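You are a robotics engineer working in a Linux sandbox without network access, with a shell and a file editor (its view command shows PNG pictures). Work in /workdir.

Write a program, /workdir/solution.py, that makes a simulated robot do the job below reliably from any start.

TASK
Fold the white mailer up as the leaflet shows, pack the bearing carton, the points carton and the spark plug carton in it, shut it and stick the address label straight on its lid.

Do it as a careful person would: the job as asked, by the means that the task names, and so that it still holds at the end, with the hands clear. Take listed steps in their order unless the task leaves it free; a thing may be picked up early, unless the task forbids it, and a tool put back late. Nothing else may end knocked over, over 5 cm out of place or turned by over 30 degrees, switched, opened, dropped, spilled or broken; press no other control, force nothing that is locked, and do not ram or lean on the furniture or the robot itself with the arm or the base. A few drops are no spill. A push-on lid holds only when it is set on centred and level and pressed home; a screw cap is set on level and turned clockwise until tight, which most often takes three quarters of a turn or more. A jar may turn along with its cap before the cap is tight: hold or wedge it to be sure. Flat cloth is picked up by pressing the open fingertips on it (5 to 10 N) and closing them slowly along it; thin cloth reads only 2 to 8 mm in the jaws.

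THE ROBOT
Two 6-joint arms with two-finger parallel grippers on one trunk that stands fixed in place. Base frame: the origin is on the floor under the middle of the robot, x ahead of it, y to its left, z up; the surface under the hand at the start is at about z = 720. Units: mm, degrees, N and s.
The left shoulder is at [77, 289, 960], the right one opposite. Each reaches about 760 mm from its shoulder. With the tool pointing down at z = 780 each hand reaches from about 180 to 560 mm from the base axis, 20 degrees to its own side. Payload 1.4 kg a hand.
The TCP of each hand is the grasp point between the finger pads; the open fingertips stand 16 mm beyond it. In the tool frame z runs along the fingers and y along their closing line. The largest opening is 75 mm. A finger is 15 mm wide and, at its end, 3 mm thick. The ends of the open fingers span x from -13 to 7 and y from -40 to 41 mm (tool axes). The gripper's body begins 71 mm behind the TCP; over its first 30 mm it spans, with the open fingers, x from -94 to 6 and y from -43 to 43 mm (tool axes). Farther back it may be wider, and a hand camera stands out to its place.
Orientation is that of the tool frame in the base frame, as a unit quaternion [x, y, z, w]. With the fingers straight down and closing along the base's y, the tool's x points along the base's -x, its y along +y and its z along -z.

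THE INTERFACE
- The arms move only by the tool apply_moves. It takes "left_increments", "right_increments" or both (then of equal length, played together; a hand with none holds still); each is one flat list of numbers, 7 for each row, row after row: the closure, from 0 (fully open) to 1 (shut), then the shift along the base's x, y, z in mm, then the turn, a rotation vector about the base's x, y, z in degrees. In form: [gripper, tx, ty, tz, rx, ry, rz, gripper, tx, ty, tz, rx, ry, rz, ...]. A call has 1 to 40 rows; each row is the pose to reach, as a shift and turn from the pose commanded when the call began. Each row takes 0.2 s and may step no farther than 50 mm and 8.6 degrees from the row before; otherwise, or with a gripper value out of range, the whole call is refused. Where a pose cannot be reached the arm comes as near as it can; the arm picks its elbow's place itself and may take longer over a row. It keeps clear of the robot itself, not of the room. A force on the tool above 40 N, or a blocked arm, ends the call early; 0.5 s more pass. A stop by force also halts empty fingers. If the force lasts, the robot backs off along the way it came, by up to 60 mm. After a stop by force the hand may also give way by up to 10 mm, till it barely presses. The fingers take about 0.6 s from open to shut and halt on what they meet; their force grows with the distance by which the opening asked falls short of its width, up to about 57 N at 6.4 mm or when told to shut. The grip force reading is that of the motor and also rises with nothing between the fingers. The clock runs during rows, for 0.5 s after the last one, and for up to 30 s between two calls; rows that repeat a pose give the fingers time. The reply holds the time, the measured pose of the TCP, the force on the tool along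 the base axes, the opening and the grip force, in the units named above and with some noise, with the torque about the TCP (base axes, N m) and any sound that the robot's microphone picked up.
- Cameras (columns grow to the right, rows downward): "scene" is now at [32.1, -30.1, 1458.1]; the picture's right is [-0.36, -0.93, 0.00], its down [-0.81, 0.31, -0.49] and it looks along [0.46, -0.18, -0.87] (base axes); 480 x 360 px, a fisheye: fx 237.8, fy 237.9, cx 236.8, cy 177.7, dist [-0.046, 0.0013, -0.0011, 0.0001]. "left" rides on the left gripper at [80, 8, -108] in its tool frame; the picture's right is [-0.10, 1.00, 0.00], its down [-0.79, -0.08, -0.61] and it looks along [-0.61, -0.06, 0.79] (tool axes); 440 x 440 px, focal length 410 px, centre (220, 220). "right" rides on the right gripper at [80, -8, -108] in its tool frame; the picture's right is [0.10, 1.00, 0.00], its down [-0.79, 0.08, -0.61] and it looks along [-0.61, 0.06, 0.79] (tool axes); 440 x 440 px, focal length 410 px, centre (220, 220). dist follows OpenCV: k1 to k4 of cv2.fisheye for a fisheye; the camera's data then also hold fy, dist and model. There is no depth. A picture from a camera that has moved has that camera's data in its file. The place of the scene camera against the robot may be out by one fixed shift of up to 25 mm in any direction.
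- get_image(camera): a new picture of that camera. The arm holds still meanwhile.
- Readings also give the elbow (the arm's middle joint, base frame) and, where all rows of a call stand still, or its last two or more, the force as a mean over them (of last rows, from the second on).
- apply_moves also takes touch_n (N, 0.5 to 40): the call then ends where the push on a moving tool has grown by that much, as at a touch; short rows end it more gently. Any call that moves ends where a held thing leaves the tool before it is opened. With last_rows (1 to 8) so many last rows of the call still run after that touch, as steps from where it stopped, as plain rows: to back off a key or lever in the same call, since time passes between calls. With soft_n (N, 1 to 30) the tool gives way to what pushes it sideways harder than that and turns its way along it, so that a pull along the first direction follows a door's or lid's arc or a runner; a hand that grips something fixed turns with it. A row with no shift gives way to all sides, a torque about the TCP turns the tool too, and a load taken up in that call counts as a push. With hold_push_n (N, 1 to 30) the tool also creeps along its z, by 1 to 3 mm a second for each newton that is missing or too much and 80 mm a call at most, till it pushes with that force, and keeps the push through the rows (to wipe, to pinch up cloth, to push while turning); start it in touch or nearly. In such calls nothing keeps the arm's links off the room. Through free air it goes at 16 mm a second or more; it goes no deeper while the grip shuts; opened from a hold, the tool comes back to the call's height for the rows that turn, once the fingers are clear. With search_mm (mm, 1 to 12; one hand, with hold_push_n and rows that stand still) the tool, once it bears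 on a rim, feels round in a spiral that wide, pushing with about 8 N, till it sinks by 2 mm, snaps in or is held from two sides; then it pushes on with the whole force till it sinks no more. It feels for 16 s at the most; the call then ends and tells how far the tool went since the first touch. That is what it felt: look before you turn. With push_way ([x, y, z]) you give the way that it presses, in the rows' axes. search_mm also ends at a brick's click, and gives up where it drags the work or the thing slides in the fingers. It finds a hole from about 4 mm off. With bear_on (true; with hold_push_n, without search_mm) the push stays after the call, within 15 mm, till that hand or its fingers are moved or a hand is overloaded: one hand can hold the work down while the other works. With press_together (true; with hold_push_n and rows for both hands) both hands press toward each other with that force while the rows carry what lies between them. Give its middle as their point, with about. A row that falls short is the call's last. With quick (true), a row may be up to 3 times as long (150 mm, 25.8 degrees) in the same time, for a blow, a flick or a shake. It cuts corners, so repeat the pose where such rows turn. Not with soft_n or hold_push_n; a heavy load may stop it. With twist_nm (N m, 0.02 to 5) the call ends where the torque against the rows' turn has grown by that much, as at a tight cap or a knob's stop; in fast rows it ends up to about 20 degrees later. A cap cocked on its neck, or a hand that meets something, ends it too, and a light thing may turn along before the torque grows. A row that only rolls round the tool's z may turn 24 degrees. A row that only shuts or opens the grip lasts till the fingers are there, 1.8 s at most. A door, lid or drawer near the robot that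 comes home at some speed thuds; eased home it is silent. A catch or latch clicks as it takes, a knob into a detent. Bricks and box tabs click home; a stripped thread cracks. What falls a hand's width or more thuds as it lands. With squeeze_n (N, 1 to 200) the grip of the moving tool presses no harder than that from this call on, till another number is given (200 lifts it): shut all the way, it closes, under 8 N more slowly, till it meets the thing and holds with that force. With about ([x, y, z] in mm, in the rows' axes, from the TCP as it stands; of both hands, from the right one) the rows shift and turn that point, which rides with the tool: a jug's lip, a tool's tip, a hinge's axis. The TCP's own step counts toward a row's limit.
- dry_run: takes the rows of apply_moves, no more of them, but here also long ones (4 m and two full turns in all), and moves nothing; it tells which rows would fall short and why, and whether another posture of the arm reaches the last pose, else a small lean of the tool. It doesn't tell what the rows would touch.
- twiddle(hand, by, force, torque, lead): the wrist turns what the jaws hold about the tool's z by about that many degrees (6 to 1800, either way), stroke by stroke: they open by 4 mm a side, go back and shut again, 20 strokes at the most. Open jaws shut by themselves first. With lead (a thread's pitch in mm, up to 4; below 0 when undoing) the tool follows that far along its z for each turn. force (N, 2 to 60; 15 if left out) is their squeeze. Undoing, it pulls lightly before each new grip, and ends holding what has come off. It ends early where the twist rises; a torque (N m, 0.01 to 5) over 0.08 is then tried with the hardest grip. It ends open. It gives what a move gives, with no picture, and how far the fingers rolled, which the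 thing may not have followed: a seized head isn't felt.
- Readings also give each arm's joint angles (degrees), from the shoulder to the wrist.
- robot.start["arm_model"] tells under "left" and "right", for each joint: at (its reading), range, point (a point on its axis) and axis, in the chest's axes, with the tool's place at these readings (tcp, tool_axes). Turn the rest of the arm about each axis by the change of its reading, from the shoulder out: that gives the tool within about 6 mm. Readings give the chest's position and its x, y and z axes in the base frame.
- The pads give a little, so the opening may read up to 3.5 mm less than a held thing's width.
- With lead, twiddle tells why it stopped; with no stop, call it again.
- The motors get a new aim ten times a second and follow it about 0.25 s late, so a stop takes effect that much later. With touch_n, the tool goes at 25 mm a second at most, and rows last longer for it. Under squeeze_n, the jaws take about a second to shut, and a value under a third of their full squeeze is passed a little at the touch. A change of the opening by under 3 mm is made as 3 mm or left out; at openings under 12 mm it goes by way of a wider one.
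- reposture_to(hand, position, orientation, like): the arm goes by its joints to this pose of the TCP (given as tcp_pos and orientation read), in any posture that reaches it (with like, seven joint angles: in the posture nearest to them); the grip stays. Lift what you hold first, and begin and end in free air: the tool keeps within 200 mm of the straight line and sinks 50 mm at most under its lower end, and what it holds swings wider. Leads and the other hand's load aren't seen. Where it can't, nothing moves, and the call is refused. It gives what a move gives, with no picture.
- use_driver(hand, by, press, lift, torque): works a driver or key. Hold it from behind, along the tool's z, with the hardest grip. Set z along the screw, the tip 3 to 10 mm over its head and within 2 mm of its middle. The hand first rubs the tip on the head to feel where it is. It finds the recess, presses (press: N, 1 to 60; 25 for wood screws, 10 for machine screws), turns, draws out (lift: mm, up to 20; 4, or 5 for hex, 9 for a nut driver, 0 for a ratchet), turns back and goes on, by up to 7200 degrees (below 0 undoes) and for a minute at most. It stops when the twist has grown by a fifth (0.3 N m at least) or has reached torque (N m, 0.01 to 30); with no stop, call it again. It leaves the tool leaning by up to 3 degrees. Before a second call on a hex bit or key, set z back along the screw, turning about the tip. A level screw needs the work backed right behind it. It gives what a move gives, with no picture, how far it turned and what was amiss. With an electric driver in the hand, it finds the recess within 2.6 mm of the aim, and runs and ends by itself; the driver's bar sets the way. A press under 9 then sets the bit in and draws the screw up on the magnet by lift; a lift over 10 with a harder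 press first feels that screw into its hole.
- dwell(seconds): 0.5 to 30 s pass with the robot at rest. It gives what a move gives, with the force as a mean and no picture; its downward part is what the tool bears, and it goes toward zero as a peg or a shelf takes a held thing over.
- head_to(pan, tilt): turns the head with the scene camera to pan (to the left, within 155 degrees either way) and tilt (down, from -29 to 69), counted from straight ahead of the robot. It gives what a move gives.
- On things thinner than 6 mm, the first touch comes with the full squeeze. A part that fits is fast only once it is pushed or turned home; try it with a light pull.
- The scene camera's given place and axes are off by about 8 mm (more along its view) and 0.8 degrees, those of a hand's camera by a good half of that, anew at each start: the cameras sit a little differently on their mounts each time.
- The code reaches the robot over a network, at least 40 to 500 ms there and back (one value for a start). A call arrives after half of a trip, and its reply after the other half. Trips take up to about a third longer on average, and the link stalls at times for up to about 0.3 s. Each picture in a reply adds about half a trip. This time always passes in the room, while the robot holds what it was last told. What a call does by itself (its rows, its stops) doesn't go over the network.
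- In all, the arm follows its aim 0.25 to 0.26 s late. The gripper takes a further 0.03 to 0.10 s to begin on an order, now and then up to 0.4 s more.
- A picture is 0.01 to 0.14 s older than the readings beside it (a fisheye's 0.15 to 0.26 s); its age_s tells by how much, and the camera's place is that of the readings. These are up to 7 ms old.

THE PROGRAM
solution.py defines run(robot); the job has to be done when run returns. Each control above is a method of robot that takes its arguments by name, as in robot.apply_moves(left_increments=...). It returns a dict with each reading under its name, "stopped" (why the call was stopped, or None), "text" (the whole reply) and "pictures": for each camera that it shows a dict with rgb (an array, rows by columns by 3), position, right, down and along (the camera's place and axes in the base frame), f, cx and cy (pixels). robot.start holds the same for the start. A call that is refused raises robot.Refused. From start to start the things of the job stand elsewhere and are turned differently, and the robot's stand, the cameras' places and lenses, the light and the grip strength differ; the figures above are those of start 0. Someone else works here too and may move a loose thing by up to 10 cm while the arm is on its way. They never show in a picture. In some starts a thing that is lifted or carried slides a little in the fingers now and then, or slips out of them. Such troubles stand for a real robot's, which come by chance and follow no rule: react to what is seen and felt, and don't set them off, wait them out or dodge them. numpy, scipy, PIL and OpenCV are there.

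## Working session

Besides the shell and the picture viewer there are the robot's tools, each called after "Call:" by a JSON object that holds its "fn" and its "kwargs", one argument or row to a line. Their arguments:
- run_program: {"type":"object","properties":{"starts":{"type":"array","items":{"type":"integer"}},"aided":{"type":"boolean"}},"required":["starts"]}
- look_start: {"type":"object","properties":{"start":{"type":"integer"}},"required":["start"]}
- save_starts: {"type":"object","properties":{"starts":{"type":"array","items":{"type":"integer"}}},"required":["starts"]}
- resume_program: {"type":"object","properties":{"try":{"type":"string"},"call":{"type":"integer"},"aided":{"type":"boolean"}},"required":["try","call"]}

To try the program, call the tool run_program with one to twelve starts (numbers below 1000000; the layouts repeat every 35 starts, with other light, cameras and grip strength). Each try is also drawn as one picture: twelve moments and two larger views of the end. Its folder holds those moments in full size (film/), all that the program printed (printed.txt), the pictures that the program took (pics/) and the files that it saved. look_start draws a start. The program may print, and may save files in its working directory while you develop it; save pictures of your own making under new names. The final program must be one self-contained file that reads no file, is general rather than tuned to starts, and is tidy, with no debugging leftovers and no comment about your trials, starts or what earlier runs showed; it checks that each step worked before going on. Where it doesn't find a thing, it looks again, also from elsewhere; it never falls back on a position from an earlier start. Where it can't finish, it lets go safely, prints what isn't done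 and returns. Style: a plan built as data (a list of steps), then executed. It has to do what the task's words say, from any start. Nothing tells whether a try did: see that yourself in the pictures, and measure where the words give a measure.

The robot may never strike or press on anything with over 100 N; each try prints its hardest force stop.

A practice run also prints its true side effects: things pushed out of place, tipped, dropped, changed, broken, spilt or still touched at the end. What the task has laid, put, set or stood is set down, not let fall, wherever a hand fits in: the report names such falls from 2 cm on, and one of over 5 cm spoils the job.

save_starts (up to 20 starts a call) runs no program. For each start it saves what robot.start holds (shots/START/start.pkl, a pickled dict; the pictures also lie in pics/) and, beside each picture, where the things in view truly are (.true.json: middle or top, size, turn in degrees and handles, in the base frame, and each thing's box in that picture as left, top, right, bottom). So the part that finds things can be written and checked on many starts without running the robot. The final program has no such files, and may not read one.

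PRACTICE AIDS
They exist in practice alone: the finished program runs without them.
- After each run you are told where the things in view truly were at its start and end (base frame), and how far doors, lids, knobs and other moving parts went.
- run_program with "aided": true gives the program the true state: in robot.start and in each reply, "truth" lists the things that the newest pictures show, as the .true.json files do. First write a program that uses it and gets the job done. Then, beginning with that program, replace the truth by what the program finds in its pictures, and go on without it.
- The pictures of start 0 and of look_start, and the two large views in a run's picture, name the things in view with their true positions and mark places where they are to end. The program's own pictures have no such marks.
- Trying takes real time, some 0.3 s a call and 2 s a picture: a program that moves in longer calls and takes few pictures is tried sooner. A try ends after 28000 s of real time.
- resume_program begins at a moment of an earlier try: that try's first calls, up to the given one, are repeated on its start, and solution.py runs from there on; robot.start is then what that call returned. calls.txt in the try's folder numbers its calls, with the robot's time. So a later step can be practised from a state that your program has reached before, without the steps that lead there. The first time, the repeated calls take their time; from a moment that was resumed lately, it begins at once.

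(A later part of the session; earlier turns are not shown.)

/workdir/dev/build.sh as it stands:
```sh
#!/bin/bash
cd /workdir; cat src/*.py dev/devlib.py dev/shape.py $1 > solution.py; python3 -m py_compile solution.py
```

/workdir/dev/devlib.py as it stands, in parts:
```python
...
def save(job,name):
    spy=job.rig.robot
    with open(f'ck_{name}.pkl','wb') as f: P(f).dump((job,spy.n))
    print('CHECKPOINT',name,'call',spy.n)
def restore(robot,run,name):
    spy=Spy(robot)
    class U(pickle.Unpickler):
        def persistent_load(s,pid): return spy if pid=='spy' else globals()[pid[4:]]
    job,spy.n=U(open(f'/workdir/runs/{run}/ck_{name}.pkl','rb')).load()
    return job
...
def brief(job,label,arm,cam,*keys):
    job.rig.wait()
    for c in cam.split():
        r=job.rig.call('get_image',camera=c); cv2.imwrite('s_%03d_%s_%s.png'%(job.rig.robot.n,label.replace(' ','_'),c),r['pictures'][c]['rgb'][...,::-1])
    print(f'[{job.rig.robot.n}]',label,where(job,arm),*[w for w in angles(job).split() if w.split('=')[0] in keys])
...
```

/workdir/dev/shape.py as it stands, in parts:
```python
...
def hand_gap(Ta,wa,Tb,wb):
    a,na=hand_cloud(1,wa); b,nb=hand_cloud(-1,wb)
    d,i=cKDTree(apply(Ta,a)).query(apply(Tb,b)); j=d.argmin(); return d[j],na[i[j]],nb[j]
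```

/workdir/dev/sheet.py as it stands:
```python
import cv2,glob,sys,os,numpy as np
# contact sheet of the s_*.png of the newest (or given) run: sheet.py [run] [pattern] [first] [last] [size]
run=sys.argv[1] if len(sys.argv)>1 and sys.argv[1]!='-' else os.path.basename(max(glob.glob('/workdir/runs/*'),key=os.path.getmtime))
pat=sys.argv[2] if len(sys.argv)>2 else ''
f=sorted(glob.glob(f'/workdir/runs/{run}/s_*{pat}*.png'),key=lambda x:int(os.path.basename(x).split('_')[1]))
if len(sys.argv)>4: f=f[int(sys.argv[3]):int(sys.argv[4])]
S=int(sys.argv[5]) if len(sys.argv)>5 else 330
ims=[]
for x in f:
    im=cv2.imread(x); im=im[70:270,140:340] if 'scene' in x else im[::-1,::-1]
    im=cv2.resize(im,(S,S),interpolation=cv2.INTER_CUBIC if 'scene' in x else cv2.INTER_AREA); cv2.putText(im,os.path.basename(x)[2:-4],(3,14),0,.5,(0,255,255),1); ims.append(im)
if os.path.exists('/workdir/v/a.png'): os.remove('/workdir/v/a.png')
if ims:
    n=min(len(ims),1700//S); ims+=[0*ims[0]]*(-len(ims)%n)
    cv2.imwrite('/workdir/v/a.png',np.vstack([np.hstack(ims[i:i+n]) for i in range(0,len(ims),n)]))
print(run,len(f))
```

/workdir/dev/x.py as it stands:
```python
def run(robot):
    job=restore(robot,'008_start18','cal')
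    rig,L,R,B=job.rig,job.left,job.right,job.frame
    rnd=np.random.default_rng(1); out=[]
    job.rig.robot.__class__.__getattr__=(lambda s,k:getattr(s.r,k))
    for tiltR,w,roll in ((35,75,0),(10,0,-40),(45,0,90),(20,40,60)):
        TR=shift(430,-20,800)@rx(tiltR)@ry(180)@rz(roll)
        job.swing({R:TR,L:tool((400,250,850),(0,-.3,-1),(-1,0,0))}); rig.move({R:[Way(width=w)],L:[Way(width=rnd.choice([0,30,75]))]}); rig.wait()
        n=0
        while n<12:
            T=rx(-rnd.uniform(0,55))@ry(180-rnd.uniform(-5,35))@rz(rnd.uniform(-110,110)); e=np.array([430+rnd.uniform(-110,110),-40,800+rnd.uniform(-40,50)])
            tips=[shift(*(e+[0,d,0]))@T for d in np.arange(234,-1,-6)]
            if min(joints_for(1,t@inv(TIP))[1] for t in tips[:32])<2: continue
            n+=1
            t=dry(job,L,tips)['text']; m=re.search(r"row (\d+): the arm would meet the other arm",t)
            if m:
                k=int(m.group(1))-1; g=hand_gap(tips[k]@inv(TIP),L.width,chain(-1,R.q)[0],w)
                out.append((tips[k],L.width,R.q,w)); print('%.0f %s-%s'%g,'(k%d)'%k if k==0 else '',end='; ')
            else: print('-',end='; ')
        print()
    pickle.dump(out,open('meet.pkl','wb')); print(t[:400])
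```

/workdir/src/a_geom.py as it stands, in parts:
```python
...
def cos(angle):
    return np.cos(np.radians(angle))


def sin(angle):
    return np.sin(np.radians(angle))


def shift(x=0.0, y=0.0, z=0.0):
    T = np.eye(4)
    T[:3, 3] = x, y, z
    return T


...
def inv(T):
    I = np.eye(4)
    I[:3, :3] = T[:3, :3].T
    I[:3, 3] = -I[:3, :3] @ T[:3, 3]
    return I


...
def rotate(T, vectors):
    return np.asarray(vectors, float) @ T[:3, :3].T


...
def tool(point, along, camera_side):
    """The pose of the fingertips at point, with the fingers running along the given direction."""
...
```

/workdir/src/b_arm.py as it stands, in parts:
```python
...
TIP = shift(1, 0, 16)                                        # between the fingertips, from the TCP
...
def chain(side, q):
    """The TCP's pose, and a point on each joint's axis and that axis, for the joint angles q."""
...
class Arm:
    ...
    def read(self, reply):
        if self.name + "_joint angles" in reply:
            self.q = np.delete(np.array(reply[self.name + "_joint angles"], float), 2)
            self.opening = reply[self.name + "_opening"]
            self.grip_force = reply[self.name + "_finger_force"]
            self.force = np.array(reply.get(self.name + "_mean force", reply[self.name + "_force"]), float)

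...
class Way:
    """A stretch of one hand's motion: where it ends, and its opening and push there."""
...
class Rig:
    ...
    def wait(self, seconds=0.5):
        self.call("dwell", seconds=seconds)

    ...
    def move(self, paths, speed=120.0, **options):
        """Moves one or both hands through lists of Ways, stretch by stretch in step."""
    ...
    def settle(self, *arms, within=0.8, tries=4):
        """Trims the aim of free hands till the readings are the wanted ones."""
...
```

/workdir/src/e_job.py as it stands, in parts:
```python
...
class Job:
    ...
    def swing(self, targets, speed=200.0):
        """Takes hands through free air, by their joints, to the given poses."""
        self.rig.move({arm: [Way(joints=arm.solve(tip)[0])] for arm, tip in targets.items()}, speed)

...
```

Call:
{"fn": "resume_program", "kwargs": {
  "try": "008_start18",
  "call": 66
}}

```text
start 18: the program ran to its end; ended at 170 s after 60 calls; force stops 0; side effects: none; picture: runs/018_start18/film.png
truly, at the start (base frame, mm): white mailer middle [434.0, 31.0, 721.0], turned -88.0 degrees; bearing carton middle [612.0, 225.0, 729.0], turned 66.0 degrees; white mailer inside top [438.0, 31.0, 723.0], turned -88.0 degrees; points carton middle [446.0, -271.0, 730.0], turned -70.0 degrees; spark plug carton middle [565.0, 334.0, 732.0], turned -166.0 degrees; address label middle [598.0, -321.0, 795.0], turned -72.0 degrees; white mailer right front ear middle [347.0, -100.0, 721.0], turned to -0.0 degrees (shut 90.0, open 0.0); white mailer front wall middle [342.0, 28.0, 721.0], turned to 0.0 degrees (shut 90.0, open 0.0); white mailer right outer wall middle [438.0, -103.0, 721.0], turned to 0.0 degrees (shut 90.0, open 0.0); white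 mailer right wall top middle [439.0, -137.0, 721.0], turned to 0.0 degrees (shut 90.0, open 0.0); white mailer right inner wall middle [440.0, -171.0, 721.0], turned to 0.0 degrees (shut 90.0, open 0.0); white mailer left front ear middle [339.0, 155.0, 721.0], turned to -0.0 degrees (shut 90.0, open 0.0); white mailer right back ear middle [529.0, -94.0, 721.0], turned to 0.0 degrees (shut 90.0, open 0.0); white mailer left inner wall middle [428.0, 232.0, 721.0], turned to 0.0 degrees (shut 90.0, open 0.0); white mailer back wall middle [526.0, 33.0, 721.0], turned to -0.0 degrees (shut 90.0, open 0.0); white mailer left outer wall middle [430.0, 164.0, 721.0], turned to 0.0 degrees (shut 90.0, open 0.0)
truly, at the end (base frame, mm): white mailer middle [434.0, 31.0, 721.0], turned -88.0 degrees; bearing carton middle [612.0, 225.0, 729.0], turned 66.0 degrees; white mailer inside top [438.0, 31.0, 723.0], turned -88.0 degrees; points carton middle [446.0, -271.0, 730.0], turned -70.0 degrees; spark plug carton middle [565.0, 334.0, 732.0], turned -166.0 degrees; white mailer right outer wall middle [438.0, -103.0, 721.0], turned to 0.0 degrees (shut 90.0, open 0.0); white mailer back wall middle [526.0, 33.0, 721.0], turned to -0.0 degrees (shut 90.0, open 0.0); white mailer front wall middle [342.0, 28.0, 721.0], turned to 0.0 degrees (shut 90.0, open 0.0); white mailer left inner wall middle [428.0, 232.0, 721.0], turned to 0.0 degrees (shut 90.0, open 0.0); white mailer right wall top middle [439.0, -137.0, 721.0], turned to 0.0 degrees (shut 90.0, open 0.0); white mailer right back ear middle [529.0, -94.0, 721.0], turned to 0.0 degrees (shut 90.0, open 0.0); white mailer right front ear middle [347.0, -100.0, 721.0], turned to -0.0 degrees (shut 90.0, open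 0.0); white mailer left wall top middle [429.0, 198.0, 721.0], turned to 0.0 degrees (shut 90.0, open 0.0); white mailer left outer wall middle [430.0, 164.0, 721.0], turned to 0.0 degrees (shut 90.0, open 0.0); white mailer right inner wall middle [440.0, -171.0, 721.0], turned to 0.0 degrees (shut 90.0, open 0.0); white mailer left front ear middle [339.0, 155.0, 721.0], turned to -0.0 degrees (shut 90.0, open 0.0)
truly, parts that move: white mailer right front ear turns from 90 (shut) to 0 (open) degrees: -0 at the start, -0 to -0 on the way, -0 at the end; white mailer front wall turns from 90 (shut) to 0 (open) degrees: 0 at the start, 0 to 0 on the way, 0 at the end; white mailer right outer wall turns from 90 (shut) to 0 (open) degrees: 0 at the start, 0 to 0 on the way, 0 at the end; white mailer right wall top turns from 90 (shut) to 0 (open) degrees: 0 at the start, 0 to 0 on the way, 0 at the end; white mailer right inner wall turns from 90 (shut) to 0 (open) degrees: 0 at the start, 0 to 0 on the way, 0 at the end; white mailer left front ear turns from 90 (shut) to 0 (open) degrees: -0 at the start, -0 to -0 on the way, -0 at the end; white mailer right back ear turns from 90 (shut) to 0 (open) degrees: 0 at the start, 0 to 0 on the way, 0 at the end; white mailer left inner wall turns from 90 (shut) to 0 (open) degrees: 0 at the start, 0 to 0 on the way, 0 at the end
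-; -; -; -; 0 plate-f1 ; -; 0 f2-f1 ; -; -; -; -; -; 
2 plate-f1 ; 1 plate-f1 ; 0 f2-f2 ; 0 f2-plate ; 0 cam-f1 ; 0 f2-f1 ; 0 f2-f1 ; 0 plate-plate ; 1 plate-plate ; 1 plate-f1 ; 0 f2-plate ; -; 
-; -; -; -; -; -; -; -; -; 0 motor-cam ; -; -; 
-; 0 f2-f1 ; 0 plate-stalk ; 1 f1-f1 ; 1 stalk-cam ; 1 motor-cam ; 19 motor-cam ; 0 motor-cam ; 12 f2-f2 ; 0 f2-f1 ; 13 motor-cam ; -; 
every row is in reach
```

```bash
cd /workdir && python3 - <<'EOF'
s=open('dev/x.py').read()
s=s.replace('''m=re.search(r"row (\\d+): the arm would meet the other arm",t)''','''m=re.search(r"row (\\d+)[^;\\n]*?would meet the other",t); texts.append(t)''').replace("out=[]","out=[]; texts=[]")
s=s.replace("else: print('-',end='; ')","else: print('-%.0f'%min(hand_gap(T@inv(TIP),L.width,chain(-1,R.q)[0],w)[0] for T in tips[::3]),end='; ')").replace("print(t[:400])","open('texts.txt','w').write('\\n'.join(texts))")
open('dev/x.py','w').write(s)
EOF
dev/build.sh dev/x.py
```

```text
(no output)
```

Call:
{"fn": "resume_program", "kwargs": {
  "try": "008_start18",
  "call": 66
}}

```text
start 18: the program ran to its end; ended at 179 s after 60 calls; force stops 0; side effects: none; picture: runs/019_start18/film.png
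truly, at the start (base frame, mm): white mailer middle [434.0, 31.0, 721.0], turned -88.0 degrees; bearing carton middle [612.0, 225.0, 729.0], turned 66.0 degrees; white mailer inside top [438.0, 31.0, 723.0], turned -88.0 degrees; points carton middle [446.0, -271.0, 730.0], turned -70.0 degrees; spark plug carton middle [565.0, 334.0, 732.0], turned -166.0 degrees; address label middle [598.0, -321.0, 795.0], turned -72.0 degrees; white mailer right front ear middle [347.0, -100.0, 721.0], turned to -0.0 degrees (shut 90.0, open 0.0); white mailer front wall middle [342.0, 28.0, 721.0], turned to 0.0 degrees (shut 90.0, open 0.0); white mailer right outer wall middle [438.0, -103.0, 721.0], turned to 0.0 degrees (shut 90.0, open 0.0); white mailer right wall top middle [439.0, -137.0, 721.0], turned to 0.0 degrees (shut 90.0, open 0.0); white mailer right inner wall middle [440.0, -171.0, 721.0], turned to 0.0 degrees (shut 90.0, open 0.0); white mailer left front ear middle [339.0, 155.0, 721.0], turned to -0.0 degrees (shut 90.0, open 0.0); white mailer right back ear middle [529.0, -94.0, 721.0], turned to 0.0 degrees (shut 90.0, open 0.0); white mailer left inner wall middle [428.0, 232.0, 721.0], turned to 0.0 degrees (shut 90.0, open 0.0); white mailer back wall middle [526.0, 33.0, 721.0], turned to -0.0 degrees (shut 90.0, open 0.0); white mailer left outer wall middle [430.0, 164.0, 721.0], turned to 0.0 degrees (shut 90.0, open 0.0)
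truly, at the end (base frame, mm): white mailer middle [434.0, 31.0, 721.0], turned -88.0 degrees; bearing carton middle [612.0, 225.0, 729.0], turned 66.0 degrees; white mailer inside top [438.0, 31.0, 723.0], turned -88.0 degrees; points carton middle [446.0, -271.0, 730.0], turned -70.0 degrees; spark plug carton middle [565.0, 334.0, 732.0], turned -166.0 degrees; white mailer right outer wall middle [438.0, -103.0, 721.0], turned to 0.0 degrees (shut 90.0, open 0.0); white mailer front wall middle [342.0, 28.0, 721.0], turned to 0.0 degrees (shut 90.0, open 0.0); white mailer back wall middle [526.0, 33.0, 721.0], turned to -0.0 degrees (shut 90.0, open 0.0); white mailer left inner wall middle [428.0, 232.0, 721.0], turned to 0.0 degrees (shut 90.0, open 0.0); white mailer right wall top middle [439.0, -137.0, 721.0], turned to 0.0 degrees (shut 90.0, open 0.0); white mailer right back ear middle [529.0, -94.0, 721.0], turned to 0.0 degrees (shut 90.0, open 0.0); white mailer right front ear middle [347.0, -100.0, 721.0], turned to -0.0 degrees (shut 90.0, open 0.0); white mailer left wall top middle [429.0, 198.0, 721.0], turned to 0.0 degrees (shut 90.0, open 0.0); white mailer left outer wall middle [430.0, 164.0, 721.0], turned to 0.0 degrees (shut 90.0, open 0.0); white mailer right inner wall middle [440.0, -171.0, 721.0], turned to 0.0 degrees (shut 90.0, open 0.0); white mailer left front ear middle [339.0, 155.0, 721.0], turned to -0.0 degrees (shut 90.0, open 0.0)
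truly, parts that move: white mailer right front ear turns from 90 (shut) to 0 (open) degrees: -0 at the start, -0 to -0 on the way, -0 at the end; white mailer front wall turns from 90 (shut) to 0 (open) degrees: 0 at the start, 0 to 0 on the way, 0 at the end; white mailer right outer wall turns from 90 (shut) to 0 (open) degrees: 0 at the start, 0 to 0 on the way, 0 at the end; white mailer right wall top turns from 90 (shut) to 0 (open) degrees: 0 at the start, 0 to 0 on the way, 0 at the end; white mailer right inner wall turns from 90 (shut) to 0 (open) degrees: 0 at the start, 0 to 0 on the way, 0 at the end; white mailer left front ear turns from 90 (shut) to 0 (open) degrees: -0 at the start, -0 to -0 on the way, -0 at the end; white mailer right back ear turns from 90 (shut) to 0 (open) degrees: 0 at the start, 0 to 0 on the way, 0 at the end; white mailer left inner wall turns from 90 (shut) to 0 (open) degrees: 0 at the start, 0 to 0 on the way, 0 at the end
-0; -20; -0; -1; 0 plate-f1 ; -0; 0 f2-f1 ; -0; -0; -0; -0; -0; 
2 plate-f1 ; 1 plate-f1 ; 0 plate-f1 ; 0 f2-f2 ; 1 stalk-plate ; 0 f2-f1 ; 0 plate-plate ; 0 plate-f1 ; 1 plate-plate ; 0 plate-f1 ; 0 f2-plate ; -0; 
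-7; -2; -50; -15; -0; -10; -9; -0; -4; 1 motor-cam ; -0; -1; 
-1; 0 f2-f1 ; 1 plate-stalk ; 0 plate-f1 ; 1 motor-cam ; 1 motor-cam ; 19 motor-cam ; 0 f2-f1 ; 12 f2-f2 ; 1 f2-plate ; 12 motor-cam ; -48;
```

```bash
cd /workdir && sed -n '1,8p' runs/019_start18/texts.txt | cut -c1-420
```

```text
every row is in reach
every row is in reach
every row is in reach
every row is in reach
left hand would fall short: row 34, 35, 36, 37, 38, 39, 40 (row 34: the arm would meet the other arm; short by 8.0 mm and 0.0 degrees; no clear posture reaches the last pose from here)
every row is in reach
left hand would fall short: row 31, 32, 33, 34, 35, 36, 37, 38, 39, 40 (row 31: the arm would meet the other arm; short by 8.0 mm and 0.0 degrees; no clear posture reaches the last pose from here; it does with the tool turned by [-25.0, -16.0, -7.0] degrees about the base axes)
every row is in reach
```

```bash
cd /workdir && cat > dev/x.py <<'EOF'
def run(robot):
    job=restore(robot,'008_start18','cal')
    rig,L,R,B=job.rig,job.left,job.right,job.frame
    hold=lambda z:B@tool((10,10,z),(-sin(30),0,-cos(30)),(1,0,0))
    job.swing({R:hold(100)}); rig.move({R:[Way(hold(15),width=75)]}); rig.settle(R)
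    rig.move({R:[hold(5),Way(push=(0,0,-20))]},25); brief(job,'hold',R,'')
    save(job,'hold')
    K=('LinW','LoutW','LWtop')
    w=30
    def t(x,z,a=8):
        T=B@tool((x,0,z),(sin(a),0,-cos(a)),(0,-1,0)); s=np.sign((inv(B)@T)[0,1]); return T@shift(0,s*(w/2+2),0)
    arc=lambda a,r=127:t(-103.3-r*cos(a),1+r*sin(a)-min(a/3,10),8+a/3)
    job.swing({L:t(-240,60)}); rig.move({L:[Way(t(-238,10),width=w)]}); rig.settle(L)
    rig.move({L:[t(-238,0),t(-224,0)]},20); brief(job,'touch',L,'',*K)
    rig.move({L:[Way(t(-224,0),push=rotate(B,(2,0,0)))]},20); brief(job,'push',L,'left',*K)
    rig.move({L:[arc(5),arc(10)]},15); brief(job,'10',L,'left',*K)
    rig.move({L:[arc(20),arc(30)]},25); brief(job,'30',L,'left',*K)
    rig.move({L:[Way(arc(45),push=(0,0,0))]},25); brief(job,'45',L,'left scene',*K)
    rig.move({L:[t(-245,60,25)]},40); brief(job,'off',L,'left',*K)
    rig.wait(10); brief(job,'later',L,'left',*K)
    save(job,'f45')
EOF
dev/build.sh dev/x.py
```

```text
(no output)
```

Call:
{"fn": "resume_program", "kwargs": {
  "try": "008_start18",
  "call": 66,
  "aided": true
}}

```text
start 18: the program ran to its end; ended at 196 s after 38 calls; force stops 0; side effects: pk mailer is still touched; picture: runs/020_start18/film.png
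truly, at the start (base frame, mm): white mailer middle [434.0, 31.0, 721.0], turned -88.0 degrees; bearing carton middle [612.0, 225.0, 729.0], turned 66.0 degrees; white mailer inside top [438.0, 31.0, 723.0], turned -88.0 degrees; points carton middle [446.0, -271.0, 730.0], turned -70.0 degrees; spark plug carton middle [565.0, 334.0, 732.0], turned -166.0 degrees; address label middle [598.0, -321.0, 795.0], turned -72.0 degrees; white mailer right front ear middle [347.0, -100.0, 721.0], turned to -0.0 degrees (shut 90.0, open 0.0); white mailer front wall middle [342.0, 28.0, 721.0], turned to 0.0 degrees (shut 90.0, open 0.0); white mailer right outer wall middle [438.0, -103.0, 721.0], turned to 0.0 degrees (shut 90.0, open 0.0); white mailer right wall top middle [439.0, -137.0, 721.0], turned to 0.0 degrees (shut 90.0, open 0.0); white mailer right inner wall middle [440.0, -171.0, 721.0], turned to 0.0 degrees (shut 90.0, open 0.0); white mailer left front ear middle [339.0, 155.0, 721.0], turned to -0.0 degrees (shut 90.0, open 0.0); white mailer right back ear middle [529.0, -94.0, 721.0], turned to 0.0 degrees (shut 90.0, open 0.0); white mailer left inner wall middle [428.0, 232.0, 721.0], turned to 0.0 degrees (shut 90.0, open 0.0); white mailer back wall middle [526.0, 33.0, 721.0], turned to -0.0 degrees (shut 90.0, open 0.0); white mailer left outer wall middle [430.0, 164.0, 721.0], turned to 0.0 degrees (shut 90.0, open 0.0)
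truly, at the end (base frame, mm): white mailer middle [434.0, 30.0, 721.0], turned -88.0 degrees; bearing carton middle [612.0, 225.0, 729.0], turned 66.0 degrees; white mailer inside top [438.0, 31.0, 723.0], turned -88.0 degrees; spark plug carton middle [565.0, 334.0, 732.0], turned -166.0 degrees; white mailer left inner wall middle [428.0, 232.0, 722.0], turned to -0.1 degrees (shut 90.0, open 0.0); white mailer back wall middle [526.0, 33.0, 721.0], turned to 0.0 degrees (shut 90.0, open 0.0); white mailer front wall middle [342.0, 28.0, 721.0], turned to -0.0 degrees (shut 90.0, open 0.0); white mailer left wall top middle [429.0, 198.0, 722.0], turned to -0.1 degrees (shut 90.0, open 0.0); white mailer right outer wall middle [438.0, -103.0, 722.0], turned to 0.0 degrees (shut 90.0, open 0.0); white mailer left outer wall middle [430.0, 164.0, 722.0], turned to 0.4 degrees (shut 90.0, open 0.0); white mailer right back ear middle [529.0, -94.0, 722.0], turned to 0.0 degrees (shut 90.0, open 0.0); white mailer right front ear middle [347.0, -100.0, 722.0], turned to 0.0 degrees (shut 90.0, open 0.0); white mailer left front ear middle [339.0, 155.0, 722.0], turned to -0.0 degrees (shut 90.0, open 0.0); white mailer left back ear middle [521.0, 161.0, 721.0], turned to 0.0 degrees (shut 90.0, open 0.0); white mailer lid middle [616.0, 36.0, 721.0], turned to -0.0 degrees (shut 90.0, open 0.0); white mailer right inner wall middle [440.0, -171.0, 722.0], turned to -0.0 degrees (shut 90.0, open 0.0)
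truly, parts that move: white mailer right front ear turns from 90 (shut) to 0 (open) degrees: -0 at the start, -0 to -0 on the way, 0 at the end; white mailer front wall turns from 90 (shut) to 0 (open) degrees: 0 at the start, 0 to 0 on the way, -0 at the end; white mailer right outer wall turns from 90 (shut) to 0 (open) degrees: 0 at the start, 0 to 0 on the way, 0 at the end; white mailer right wall top turns from 90 (shut) to 0 (open) degrees: 0 at the start, 0 to 0 on the way, -0 at the end; white mailer right inner wall turns from 90 (shut) to 0 (open) degrees: 0 at the start, 0 to 0 on the way, -0 at the end; white mailer left front ear turns from 90 (shut) to 0 (open) degrees: -0 at the start, -0 to -0 on the way, -0 at the end; white mailer right back ear turns from 90 (shut) to 0 (open) degrees: 0 at the start, 0 to 0 on the way, 0 at the end; white mailer left inner wall turns from 90 (shut) to 0 (open) degrees: 0 at the start, -0.1 to 1.8 on the way, -0.1 at the end
[78] hold r [13.   2.2 -1. ] F[-0.3 -1.1 21.3] w75
CHECKPOINT hold call 78
[85] touch l [-212.1    0.4    2.4] F[-2.3 -1.8  1.3] w30 LinW=0 LoutW=0 LWtop=0
[88] push l [-212.     1.1    2.7] F[-4.1 -2.2  1.6] w30 LinW=0 LoutW=0 LWtop=0
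[91] 10 l [-212.3   -0.4   17.6] F[-1.3  0.9 -1.2] w30 LinW=2 LoutW=4 LWtop=2
[94] 30 l [-191.5   -1.6   59.2] F[ 0.1  0.  -0.9] w30 LinW=0 LoutW=0 LWtop=0
[98] 45 l [-179.6   -2.2   83.5] F[-0.4 -0.2 -0.8] w30 LinW=0 LoutW=0 LWtop=0
[101] off l [-230.4   -1.8   66.1] F[ 0.3 -2.4  0.5] w30 LinW=0 LoutW=0 LWtop=0
[104] later l [-230.8   -1.1   66.3] F[ 0.2 -1.7  0.2] w30 LinW=0 LoutW=0 LWtop=0
CHECKPOINT f45 call 104
```

```bash
cd /workdir && cat > dev/x.py <<'EOF'
def run(robot):
    job=restore(robot,'020_start18','hold')
    rig,L,R,B=job.rig,job.left,job.right,job.frame
    K=('LinW','LoutW','LWtop')
    w=30
    def t(x,z,a=8):
        T=B@tool((x,0,z),(sin(a),0,-cos(a)),(0,-1,0)); s=np.sign((inv(B)@T)[0,1]); return T@shift(0,s*(w/2+2),0)
    arc=lambda a,r=127:t(-103.3-r*cos(a),1+r*sin(a)-min(a/3,10),8+a/3)
    job.swing({L:t(-240,60)}); rig.move({L:[Way(t(-238,10),width=w)]}); rig.settle(L)
    rig.move({L:[t(-238,0),t(-224,0)]},20)
    rig.move({L:[Way(t(-228,0),push=rotate(B,(5,0,0)))]},20); brief(job,'push',L,'left',*K)
    rig.move({L:[arc(5),arc(10)]},15); brief(job,'10',L,'left',*K)
    rig.move({L:[Way(arc(20),push=rotate(B,(4,0,0)))]},25); brief(job,'20',L,'left',*K)
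    rig.move({L:[Way(arc(30),push=rotate(B,(3,0,0)))]},25); brief(job,'30',L,'left',*K)
    rig.move({L:[Way(arc(45),push=rotate(B,(1,0,0)))]},25); brief(job,'45',L,'left scene',*K)
    rig.move({L:[Way(t(-245,60,25),push=(0,0,0))]},40); brief(job,'off',L,'left',*K)
    rig.wait(10); brief(job,'later',L,'left',*K)
    save(job,'f45')
EOF
dev/build.sh dev/x.py
```

```text
(no output)
```

Call:
{"fn": "resume_program", "kwargs": {
  "try": "020_start18",
  "call": 78,
  "aided": true
}}

```text
start 18: the program ran to its end; ended at 200 s after 30 calls; force stops 0; side effects: pk mailer is still touched; picture: runs/021_start18/film.png
truly, at the start (base frame, mm): white mailer middle [434.0, 31.0, 721.0], turned -88.0 degrees; bearing carton middle [612.0, 225.0, 729.0], turned 66.0 degrees; white mailer inside top [438.0, 31.0, 723.0], turned -88.0 degrees; points carton middle [446.0, -271.0, 730.0], turned -70.0 degrees; spark plug carton middle [565.0, 334.0, 732.0], turned -166.0 degrees; address label middle [598.0, -321.0, 795.0], turned -72.0 degrees; white mailer right front ear middle [347.0, -100.0, 721.0], turned to -0.0 degrees (shut 90.0, open 0.0); white mailer front wall middle [342.0, 28.0, 721.0], turned to 0.0 degrees (shut 90.0, open 0.0); white mailer right outer wall middle [438.0, -103.0, 721.0], turned to 0.0 degrees (shut 90.0, open 0.0); white mailer right wall top middle [439.0, -137.0, 721.0], turned to 0.0 degrees (shut 90.0, open 0.0); white mailer right inner wall middle [440.0, -171.0, 721.0], turned to 0.0 degrees (shut 90.0, open 0.0); white mailer left front ear middle [339.0, 155.0, 721.0], turned to -0.0 degrees (shut 90.0, open 0.0); white mailer right back ear middle [529.0, -94.0, 721.0], turned to 0.0 degrees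 (shut 90.0, open 0.0); white mailer left inner wall middle [428.0, 232.0, 721.0], turned to 0.0 degrees (shut 90.0, open 0.0); white mailer back wall middle [526.0, 33.0, 721.0], turned to -0.0 degrees (shut 90.0, open 0.0); white mailer left outer wall middle [430.0, 164.0, 721.0], turned to 0.0 degrees (shut 90.0, open 0.0)
truly, at the end (base frame, mm): white mailer middle [434.0, 30.0, 721.0], turned -88.0 degrees; bearing carton middle [612.0, 225.0, 729.0], turned 66.0 degrees; white mailer inside top [438.0, 31.0, 723.0], turned -88.0 degrees; spark plug carton middle [565.0, 334.0, 732.0], turned -166.0 degrees; white mailer left inner wall middle [428.0, 231.0, 724.0], turned to -0.1 degrees (shut 90.0, open 0.0); white mailer back wall middle [526.0, 33.0, 721.0], turned to 0.0 degrees (shut 90.0, open 0.0); white mailer front wall middle [342.0, 28.0, 721.0], turned to -0.0 degrees (shut 90.0, open 0.0); white mailer left wall top middle [429.0, 198.0, 723.0], turned to -0.4 degrees (shut 90.0, open 0.0); white mailer right outer wall middle [438.0, -103.0, 721.0], turned to 0.0 degrees (shut 90.0, open 0.0); white mailer left outer wall middle [430.0, 164.0, 722.0], turned to 1.5 degrees (shut 90.0, open 0.0); white mailer right back ear middle [529.0, -94.0, 721.0], turned to 0.0 degrees (shut 90.0, open 0.0); white mailer right front ear middle [347.0, -100.0, 721.0], turned to 0.0 degrees (shut 90.0, open 0.0); white mailer left back ear middle [521.0, 161.0, 721.0], turned to 0.0 degrees (shut 90.0, open 0.0); white mailer left front ear middle [339.0, 155.0, 722.0], turned to -0.0 degrees (shut 90.0, open 0.0); white mailer lid middle [616.0, 36.0, 721.0], turned to -0.0 degrees (shut 90.0, open 0.0); white mailer right inner wall middle [441.0, -171.0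, 722.0], turned to -0.0 degrees (shut 90.0, open 0.0)
truly, parts that move: white mailer right front ear turns from 90 (shut) to 0 (open) degrees: -0 at the start, -0 to -0 on the way, 0 at the end; white mailer front wall turns from 90 (shut) to 0 (open) degrees: 0 at the start, 0 to 0 on the way, -0 at the end; white mailer right outer wall turns from 90 (shut) to 0 (open) degrees: 0 at the start, 0 to 0 on the way, 0 at the end; white mailer right wall top turns from 90 (shut) to 0 (open) degrees: 0 at the start, 0 to 0 on the way, -0 at the end; white mailer right inner wall turns from 90 (shut) to 0 (open) degrees: 0 at the start, 0 to 0 on the way, -0 at the end; white mailer left front ear turns from 90 (shut) to 0 (open) degrees: -0 at the start, -0 to -0 on the way, -0 at the end; white mailer right back ear turns from 90 (shut) to 0 (open) degrees: 0 at the start, 0 to 0 on the way, 0 at the end; white mailer left inner wall turns from 90 (shut) to 0 (open) degrees: 0 at the start, -0.1 to 11 on the way, -0.1 at the end
[89] push l [-211.2    0.6    3.7] F[-4.1  1.8  2.3] w30 LinW=0 LoutW=0 LWtop=0
[92] 10 l [-210.5    0.1   21. ] F[-3.8  1.5 -1. ] w30 LinW=4 LoutW=4 LWtop=4
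[95] 20 l [-206.6   -0.9   39.2] F[-3.4  0.1 -0.6] w30 LinW=8 LoutW=8 LWtop=8
[98] 30 l [-200.    -0.6   56.7] F[-2.9  0.6 -0.7] w30 LinW=11 LoutW=13 LWtop=12
[102] 45 l [-174.3   -2.5   85.3] F[-0.3 -0.  -1.2] w30 LinW=0 LoutW=2 LWtop=0
[105] off l [-230.5    0.5   67.4] F[ 0.1 -1.6  0.1] w30 LinW=0 LoutW=2 LWtop=0
[108] later l [-231.2    0.9   67.1] F[ 0.7 -0.9  0.3] w30 LinW=0 LoutW=2 LWtop=0
CHECKPOINT f45 call 108
```

```bash
cd /workdir && cat > dev/x.py <<'EOF'
def run(robot):
    job=restore(robot,'020_start18','hold')
    rig,L,R,B=job.rig,job.left,job.right,job.frame
    K=('LinW','LoutW','LWtop')
    def t(x,z,a=8,w=30):
        T=B@tool((x,0,z),(sin(a),0,-cos(a)),(0,-1,0)); s=np.sign((inv(B)@T)[0,1]); return T@shift(0,s*(w/2+2),0)
    arc=lambda a,r=127:t(-103.3-r*cos(a),1+r*sin(a)-min(a/3,10),8+a/3)
    job.swing({L:t(-240,60)}); rig.move({L:[Way(t(-238,10),width=30)]}); rig.settle(L)
    rig.move({L:[t(-238,0),t(-224,0)]},20)
    rig.move({L:[Way(t(-228,0),push=rotate(B,(5,0,0))),arc(5),arc(10),Way(arc(20),push=rotate(B,(4,0,0))),Way(arc(30),push=rotate(B,(3,0,0)))]},25); brief(job,'30',L,'left',*K)
    rig.move({L:[Way(t(-190,45,45),push=(0,0,0))]},30); brief(job,'under',L,'left',*K)
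    rig.move({L:[Way(t(-185,45,45,0),width=0)]},30); brief(job,'pinch',L,'left',*K)
    for top in (45,70,90):
        rig.move({L:[t(-103.3-95*cos(a),95*sin(a),90-a,0) for a in range(45,top+1,5)]},40); brief(job,'up %d'%top,L,'left',*K)
        rig.move({L:[Way(width=75)]},60); brief(job,'open',L,'left',*K)
        rig.move({L:[t(-103.3-85*cos(a),85*sin(a),max(90-a,30),-4) for a in (top-10,top-20)]},40); brief(job,'back',L,'left',*K)
        rig.move({L:[t(-103.3-95*cos(45),95*sin(45),45,0),Way(width=0)]},40)
    save(job,'f45')
EOF
dev/build.sh dev/x.py
```

```text
(no output)
```

Call:
{"fn": "resume_program", "kwargs": {
  "try": "020_start18",
  "call": 78,
  "aided": true
}}

```text
start 18: the program ran to its end; ended at 234 s after 45 calls; force stops 0; side effects: pk mailer is still touched; picture: runs/022_start18/film.png
truly, at the start (base frame, mm): white mailer middle [434.0, 31.0, 721.0], turned -88.0 degrees; bearing carton middle [612.0, 225.0, 729.0], turned 66.0 degrees; white mailer inside top [438.0, 31.0, 723.0], turned -88.0 degrees; points carton middle [446.0, -271.0, 730.0], turned -70.0 degrees; spark plug carton middle [565.0, 334.0, 732.0], turned -166.0 degrees; address label middle [598.0, -321.0, 795.0], turned -72.0 degrees; white mailer right front ear middle [347.0, -100.0, 721.0], turned to -0.0 degrees (shut 90.0, open 0.0); white mailer front wall middle [342.0, 28.0, 721.0], turned to 0.0 degrees (shut 90.0, open 0.0); white mailer right outer wall middle [438.0, -103.0, 721.0], turned to 0.0 degrees (shut 90.0, open 0.0); white mailer right wall top middle [439.0, -137.0, 721.0], turned to 0.0 degrees (shut 90.0, open 0.0); white mailer right inner wall middle [440.0, -171.0, 721.0], turned to 0.0 degrees (shut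 90.0, open 0.0); white mailer left front ear middle [339.0, 155.0, 721.0], turned to -0.0 degrees (shut 90.0, open 0.0); white mailer right back ear middle [529.0, -94.0, 721.0], turned to 0.0 degrees (shut 90.0, open 0.0); white mailer left inner wall middle [428.0, 232.0, 721.0], turned to 0.0 degrees (shut 90.0, open 0.0); white mailer back wall middle [526.0, 33.0, 721.0], turned to -0.0 degrees (shut 90.0, open 0.0); white mailer left outer wall middle [430.0, 164.0, 721.0], turned to 0.0 degrees (shut 90.0, open 0.0)
truly, at the end (base frame, mm): white mailer middle [434.0, 30.0, 721.0], turned -88.0 degrees; bearing carton middle [612.0, 225.0, 729.0], turned 66.0 degrees; white mailer inside top [438.0, 30.0, 723.0], turned -88.0 degrees; spark plug carton middle [565.0, 334.0, 732.0], turned -166.0 degrees; white mailer left inner wall middle [428.0, 226.0, 739.0], turned to 27.5 degrees (shut 90.0, open 0.0); white mailer left wall top middle [429.0, 198.0, 722.0], turned to 6.0 degrees (shut 90.0, open 0.0); white mailer back wall middle [526.0, 33.0, 721.0], turned to 0.0 degrees (shut 90.0, open 0.0); white mailer left outer wall middle [430.0, 164.0, 721.0], turned to -0.0 degrees (shut 90.0, open 0.0); white mailer front wall middle [343.0, 27.0, 722.0], turned to 0.0 degrees (shut 90.0, open 0.0); white mailer right outer wall middle [439.0, -104.0, 721.0], turned to 0.0 degrees (shut 90.0, open 0.0); white mailer left front ear middle [339.0, 154.0, 722.0], turned to -0.0 degrees (shut 90.0, open 0.0); white mailer left back ear middle [521.0, 160.0, 721.0], turned to 0.0 degrees (shut 90.0, open 0.0); white mailer right back ear middle [529.0, -94.0, 721.0], turned to 0.0 degrees (shut 90.0, open 0.0); white mailer right front ear middle [348.0,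 -100.0, 722.0], turned to -0.0 degrees (shut 90.0, open 0.0); white mailer right wall top middle [440.0, -138.0, 722.0], turned to -0.0 degrees (shut 90.0, open 0.0); white mailer lid middle [617.0, 36.0, 721.0], turned to -0.0 degrees (shut 90.0, open 0.0)
truly, parts that move: white mailer right front ear turns from 90 (shut) to 0 (open) degrees: -0 at the start, -0 to -0 on the way, -0 at the end; white mailer front wall turns from 90 (shut) to 0 (open) degrees: 0 at the start, 0 to 0 on the way, 0 at the end; white mailer right outer wall turns from 90 (shut) to 0 (open) degrees: 0 at the start, 0 to 0 on the way, 0 at the end; white mailer right wall top turns from 90 (shut) to 0 (open) degrees: 0 at the start, 0 to 0 on the way, -0 at the end; white mailer right inner wall turns from 90 (shut) to 0 (open) degrees: 0 at the start, 0 to 0 on the way, -0 at the end; white mailer left front ear turns from 90 (shut) to 0 (open) degrees: -0 at the start, -0 to -0 on the way, -0 at the end; white mailer right back ear turns from 90 (shut) to 0 (open) degrees: 0 at the start, 0 to 0 on the way, 0 at the end; white mailer left inner wall turns from 90 (shut) to 0 (open) degrees: 0 at the start, 0 to 59.9 on the way, 27.5 at the end
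[87] 30 l [-199.8   -0.4   57.2] F[-3.2  0.3 -0.6] w30 LinW=11 LoutW=13 LWtop=12
[90] under l [-201.3    1.    51.9] F[-6.1 -3.4  3.7] w30 LinW=21 LoutW=0 LWtop=21
[93] pinch l [-191.     0.5   58.5] F[-3.8 -2.5  7. ] w0 LinW=48 LoutW=0 LWtop=21
[96] up 45 l [-173.3   -0.9   68.5] F[-2.4  2.9 -0.1] w0 LinW=60 LoutW=4 LWtop=22
[99] open l [-171.4    0.3   82.1] F[-3.2 -0.1  4.2] w75 LinW=52 LoutW=0 LWtop=10
[102] back l [-208.     1.4   34.3] F[-9.4 -3.5  6.4] w75 LinW=2 LoutW=0 LWtop=0
[106] up 70 l [-134.8   -2.5   87.2] F[-0.3  0.2 -0.7] w0 LinW=28 LoutW=0 LWtop=6
[109] open l [-135.3   -1.9   86.9] F[ 0.   0.9 -1. ] w75 LinW=28 LoutW=0 LWtop=6
[112] back l [-159.3   -1.2   62.9] F[ 0.4 -0.6  0.7] w75 LinW=28 LoutW=0 LWtop=6
[116] up 90 l [-102.1   -1.1   95.9] F[-1.3 -2.8 -0. ] w0 LinW=28 LoutW=0 LWtop=6
[119] open l [-102.5   -0.5   95.5] F[-1.2 -1.7 -0. ] w75 LinW=28 LoutW=0 LWtop=6
[122] back l [-133.9   -3.4   78.2] F[0.2 0.1 0.2] w75 LinW=28 LoutW=0 LWtop=6
CHECKPOINT f45 call 123
```

```bash
cd /workdir && python3 dev/sheet.py - "" 0 12 280
```

```text
022_start18 12
```

View /workdir/v/a.png

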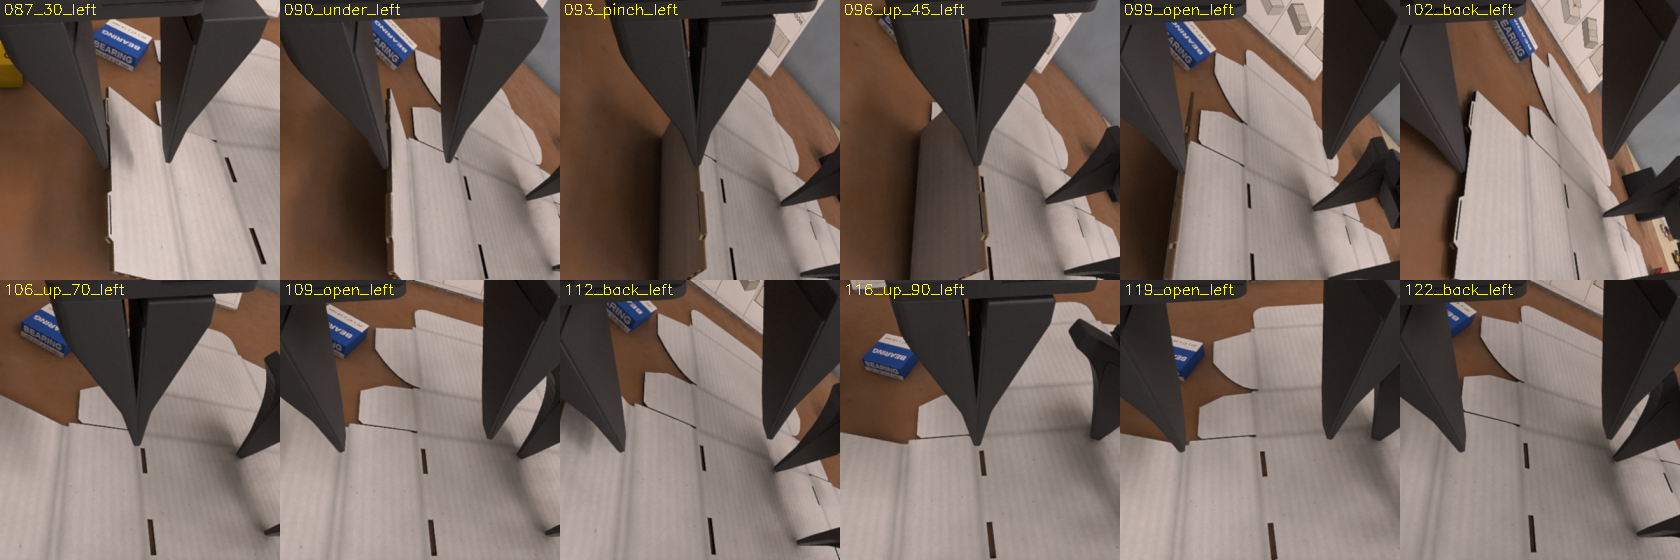

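```bash
cd /workdir && cat > dev/x.py <<'EOF'
def run(robot):
    job=restore(robot,'020_start18','hold')
    rig,L,R,B=job.rig,job.left,job.right,job.frame
    K=('LfE','fW')
    def t(x,z,a=8,w=30):
        T=B@tool((x,-88,z),(sin(a),0,-cos(a)),(0,-1,0)); s=np.sign((inv(B)@T)[0,1]); return T@shift(0,s*(w/2+2),0)
    arc=lambda a,r=58:t(-99.8-r*cos(a),1+r*sin(a)-min(a/10,3),8+a/4)
    job.swing({L:t(-170,60)}); rig.move({L:[Way(t(-165,10),width=30)]}); rig.settle(L)
    rig.move({L:[t(-165,0),t(-152,0)]},20)
    rig.move({L:[Way(t(-156,0),push=rotate(B,(4,0,0)))]},25);brief(job,'push',L,'left',*K)
    rig.move({L:[arc(10),arc(20),Way(arc(30),push=rotate(B,(3,0,0)))]},25); brief(job,'30',L,'left',*K)
    rig.move({L:[arc(45),Way(arc(60),push=rotate(B,(1.5,0,0)))]},25); brief(job,'60',L,'left',*K)
    rig.move({L:[Way(t(-165,40,30),push=(0,0,0)),Way(t(-165,20,45,-4),width=0)]},40); brief(job,'off',L,'left',*K)
    arc=lambda a,r=45:t(-99.8-r*cos(a)-3*sin(a),1.4+r*sin(a)-3*cos(a),45-max(a-90,0)/4,-4)
    for top in (90,120,150,175):
        rig.move({L:[arc(a) for a in range(20,top+1,5)]},60); brief(job,'to %d'%top,L,'left',*K)
        if top==150: rig.wait(10)
        rig.move({L:[arc(a) for a in range(top-5,19,-10)]},60); brief(job,'back',L,'left',*K)
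    rig.wait(30); brief(job,'later',L,'left',*K)
    save(job,'ear')
EOF
dev/build.sh dev/x.py
```

```text
(no output)
```

Call:
{"fn": "resume_program", "kwargs": {
  "try": "020_start18",
  "call": 78,
  "aided": true
}}

```text
start 18: the program ran to its end; ended at 275 s after 51 calls; force stops 0; side effects: pk mailer is still touched; picture: runs/023_start18/film.png
truly, at the start (base frame, mm): white mailer middle [434.0, 31.0, 721.0], turned -88.0 degrees; bearing carton middle [612.0, 225.0, 729.0], turned 66.0 degrees; white mailer inside top [438.0, 31.0, 723.0], turned -88.0 degrees; points carton middle [446.0, -271.0, 730.0], turned -70.0 degrees; spark plug carton middle [565.0, 334.0, 732.0], turned -166.0 degrees; address label middle [598.0, -321.0, 795.0], turned -72.0 degrees; white mailer right front ear middle [347.0, -100.0, 721.0], turned to -0.0 degrees (shut 90.0, open 0.0); white mailer front wall middle [342.0, 28.0, 721.0], turned to 0.0 degrees (shut 90.0, open 0.0); white mailer right outer wall middle [438.0, -103.0, 721.0], turned to 0.0 degrees (shut 90.0, open 0.0); white mailer right wall top middle [439.0, -137.0, 721.0], turned to 0.0 degrees (shut 90.0, open 0.0); white mailer right inner wall middle [440.0, -171.0, 721.0], turned to 0.0 degrees (shut 90.0, open 0.0); white mailer left front ear middle [339.0, 155.0, 721.0], turned to -0.0 degrees (shut 90.0, open 0.0); white mailer right back ear middle [529.0, -94.0, 721.0], turned to 0.0 degrees (shut 90.0, open 0.0); white mailer left inner wall middle [428.0, 232.0, 721.0], turned to 0.0 degrees (shut 90.0, open 0.0); white mailer back wall middle [526.0, 33.0, 721.0], turned to -0.0 degrees (shut 90.0, open 0.0); white mailer left outer wall middle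 [430.0, 164.0, 721.0], turned to 0.0 degrees (shut 90.0, open 0.0)
truly, at the end (base frame, mm): white mailer middle [434.0, 30.0, 721.0], turned -88.0 degrees; bearing carton middle [612.0, 225.0, 729.0], turned 66.0 degrees; white mailer inside top [438.0, 31.0, 723.0], turned -88.0 degrees; spark plug carton middle [565.0, 334.0, 732.0], turned -166.0 degrees; white mailer left front ear middle [340.0, 124.0, 749.0], turned to 98.0 degrees (shut 90.0, open 0.0); white mailer back wall middle [526.0, 34.0, 721.0], turned to 0.0 degrees (shut 90.0, open 0.0); white mailer left wall top middle [429.0, 198.0, 722.0], turned to -0.0 degrees (shut 90.0, open 0.0); white mailer left outer wall middle [430.0, 164.0, 721.0], turned to 0.0 degrees (shut 90.0, open 0.0); white mailer left inner wall middle [428.0, 232.0, 722.0], turned to -0.0 degrees (shut 90.0, open 0.0); white mailer front wall middle [342.0, 27.0, 721.0], turned to -0.0 degrees (shut 90.0, open 0.0); white mailer right outer wall middle [439.0, -103.0, 721.0], turned to 0.0 degrees (shut 90.0, open 0.0); white mailer right back ear middle [529.0, -94.0, 721.0], turned to 0.0 degrees (shut 90.0, open 0.0); white mailer right front ear middle [348.0, -100.0, 721.0], turned to 0.0 degrees (shut 90.0, open 0.0); white mailer right wall top middle [440.0, -137.0, 722.0], turned to -0.0 degrees (shut 90.0, open 0.0); white mailer left back ear middle [521.0, 161.0, 721.0], turned to 0.0 degrees (shut 90.0, open 0.0); white mailer lid middle [617.0, 37.0, 721.0], turned to -0.0 degrees (shut 90.0, open 0.0)
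truly, parts that move: white mailer right front ear turns from 90 (shut) to 0 (open) degrees: -0 at the start, -0 to -0 on the way, 0 at the end; white mailer front wall turns from 90 (shut) to 0 (open) degrees: 0 at the start, 0 to 0.1 on the way, -0 at the end; white mailer right outer wall turns from 90 (shut) to 0 (open) degrees: 0 at the start, 0 to 0 on the way, 0 at the end; white mailer right wall top turns from 90 (shut) to 0 (open) degrees: 0 at the start, 0 to 0 on the way, -0 at the end; white mailer right inner wall turns from 90 (shut) to 0 (open) degrees: 0 at the start, 0 to 0 on the way, -0 at the end; white mailer left front ear turns from 90 (shut) to 0 (open) degrees: -0 at the start, -0 to 171.5 on the way, 98 at the end; white mailer right back ear turns from 90 (shut) to 0 (open) degrees: 0 at the start, 0 to 0 on the way, 0 at the end; white mailer left inner wall turns from 90 (shut) to 0 (open) degrees: 0 at the start, 0 to 0 on the way, -0 at the end
[92] push l [-140.   -90.6    2.5] F[-2.4  1.1  0.8] w30 fW=0 LfE=0
[95] 30 l [-135.1  -91.4   30.4] F[-2.2  0.5 -0.3] w30 fW=0 LfE=27
[98] 60 l [-115.2  -91.    55.6] F[-2.   1.8  1.4] w30 fW=0 LfE=59
[101] off l [-166.9  -87.6   18.5] F[ 0.6 -1.3  0.9] w0 fW=0 LfE=28
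[104] to 90 l [-106.5  -90.6   42.4] F[-1.4  1.5 -1.1] w0 fW=0 LfE=85
[107] back l [-142.4  -87.9   16.5] F[ 0.7 -1.1  1.1] w0 fW=0 LfE=44
[110] to 120 l [-82.  -89.   41.4] F[-0.6 -0.  -0.1] w0 fW=0 LfE=117
[113] back l [-142.1  -87.6   18. ] F[ 0.8 -1.2  0.8] w0 fW=0 LfE=62
[116] to 150 l [-63.5 -88.9  27.3] F[-1.  -1.8  1.7] w0 fW=0 LfE=146
[120] back l [-143.1  -88.8   16.5] F[ 0.6 -1.2  1.1] w0 fW=0 LfE=88
[123] to 175 l [-54.7 -89.3  10. ] F[-1.  -2.   1.6] w0 fW=0 LfE=172
[126] back l [-144.7  -87.3   12.5] F[ 0.7 -1.4  1.1] w0 fW=0 LfE=98
[129] later l [-145.4  -85.5   12.2] F[ 0.1 -0.9  0.9] w0 fW=0 LfE=98
CHECKPOINT ear call 129
```

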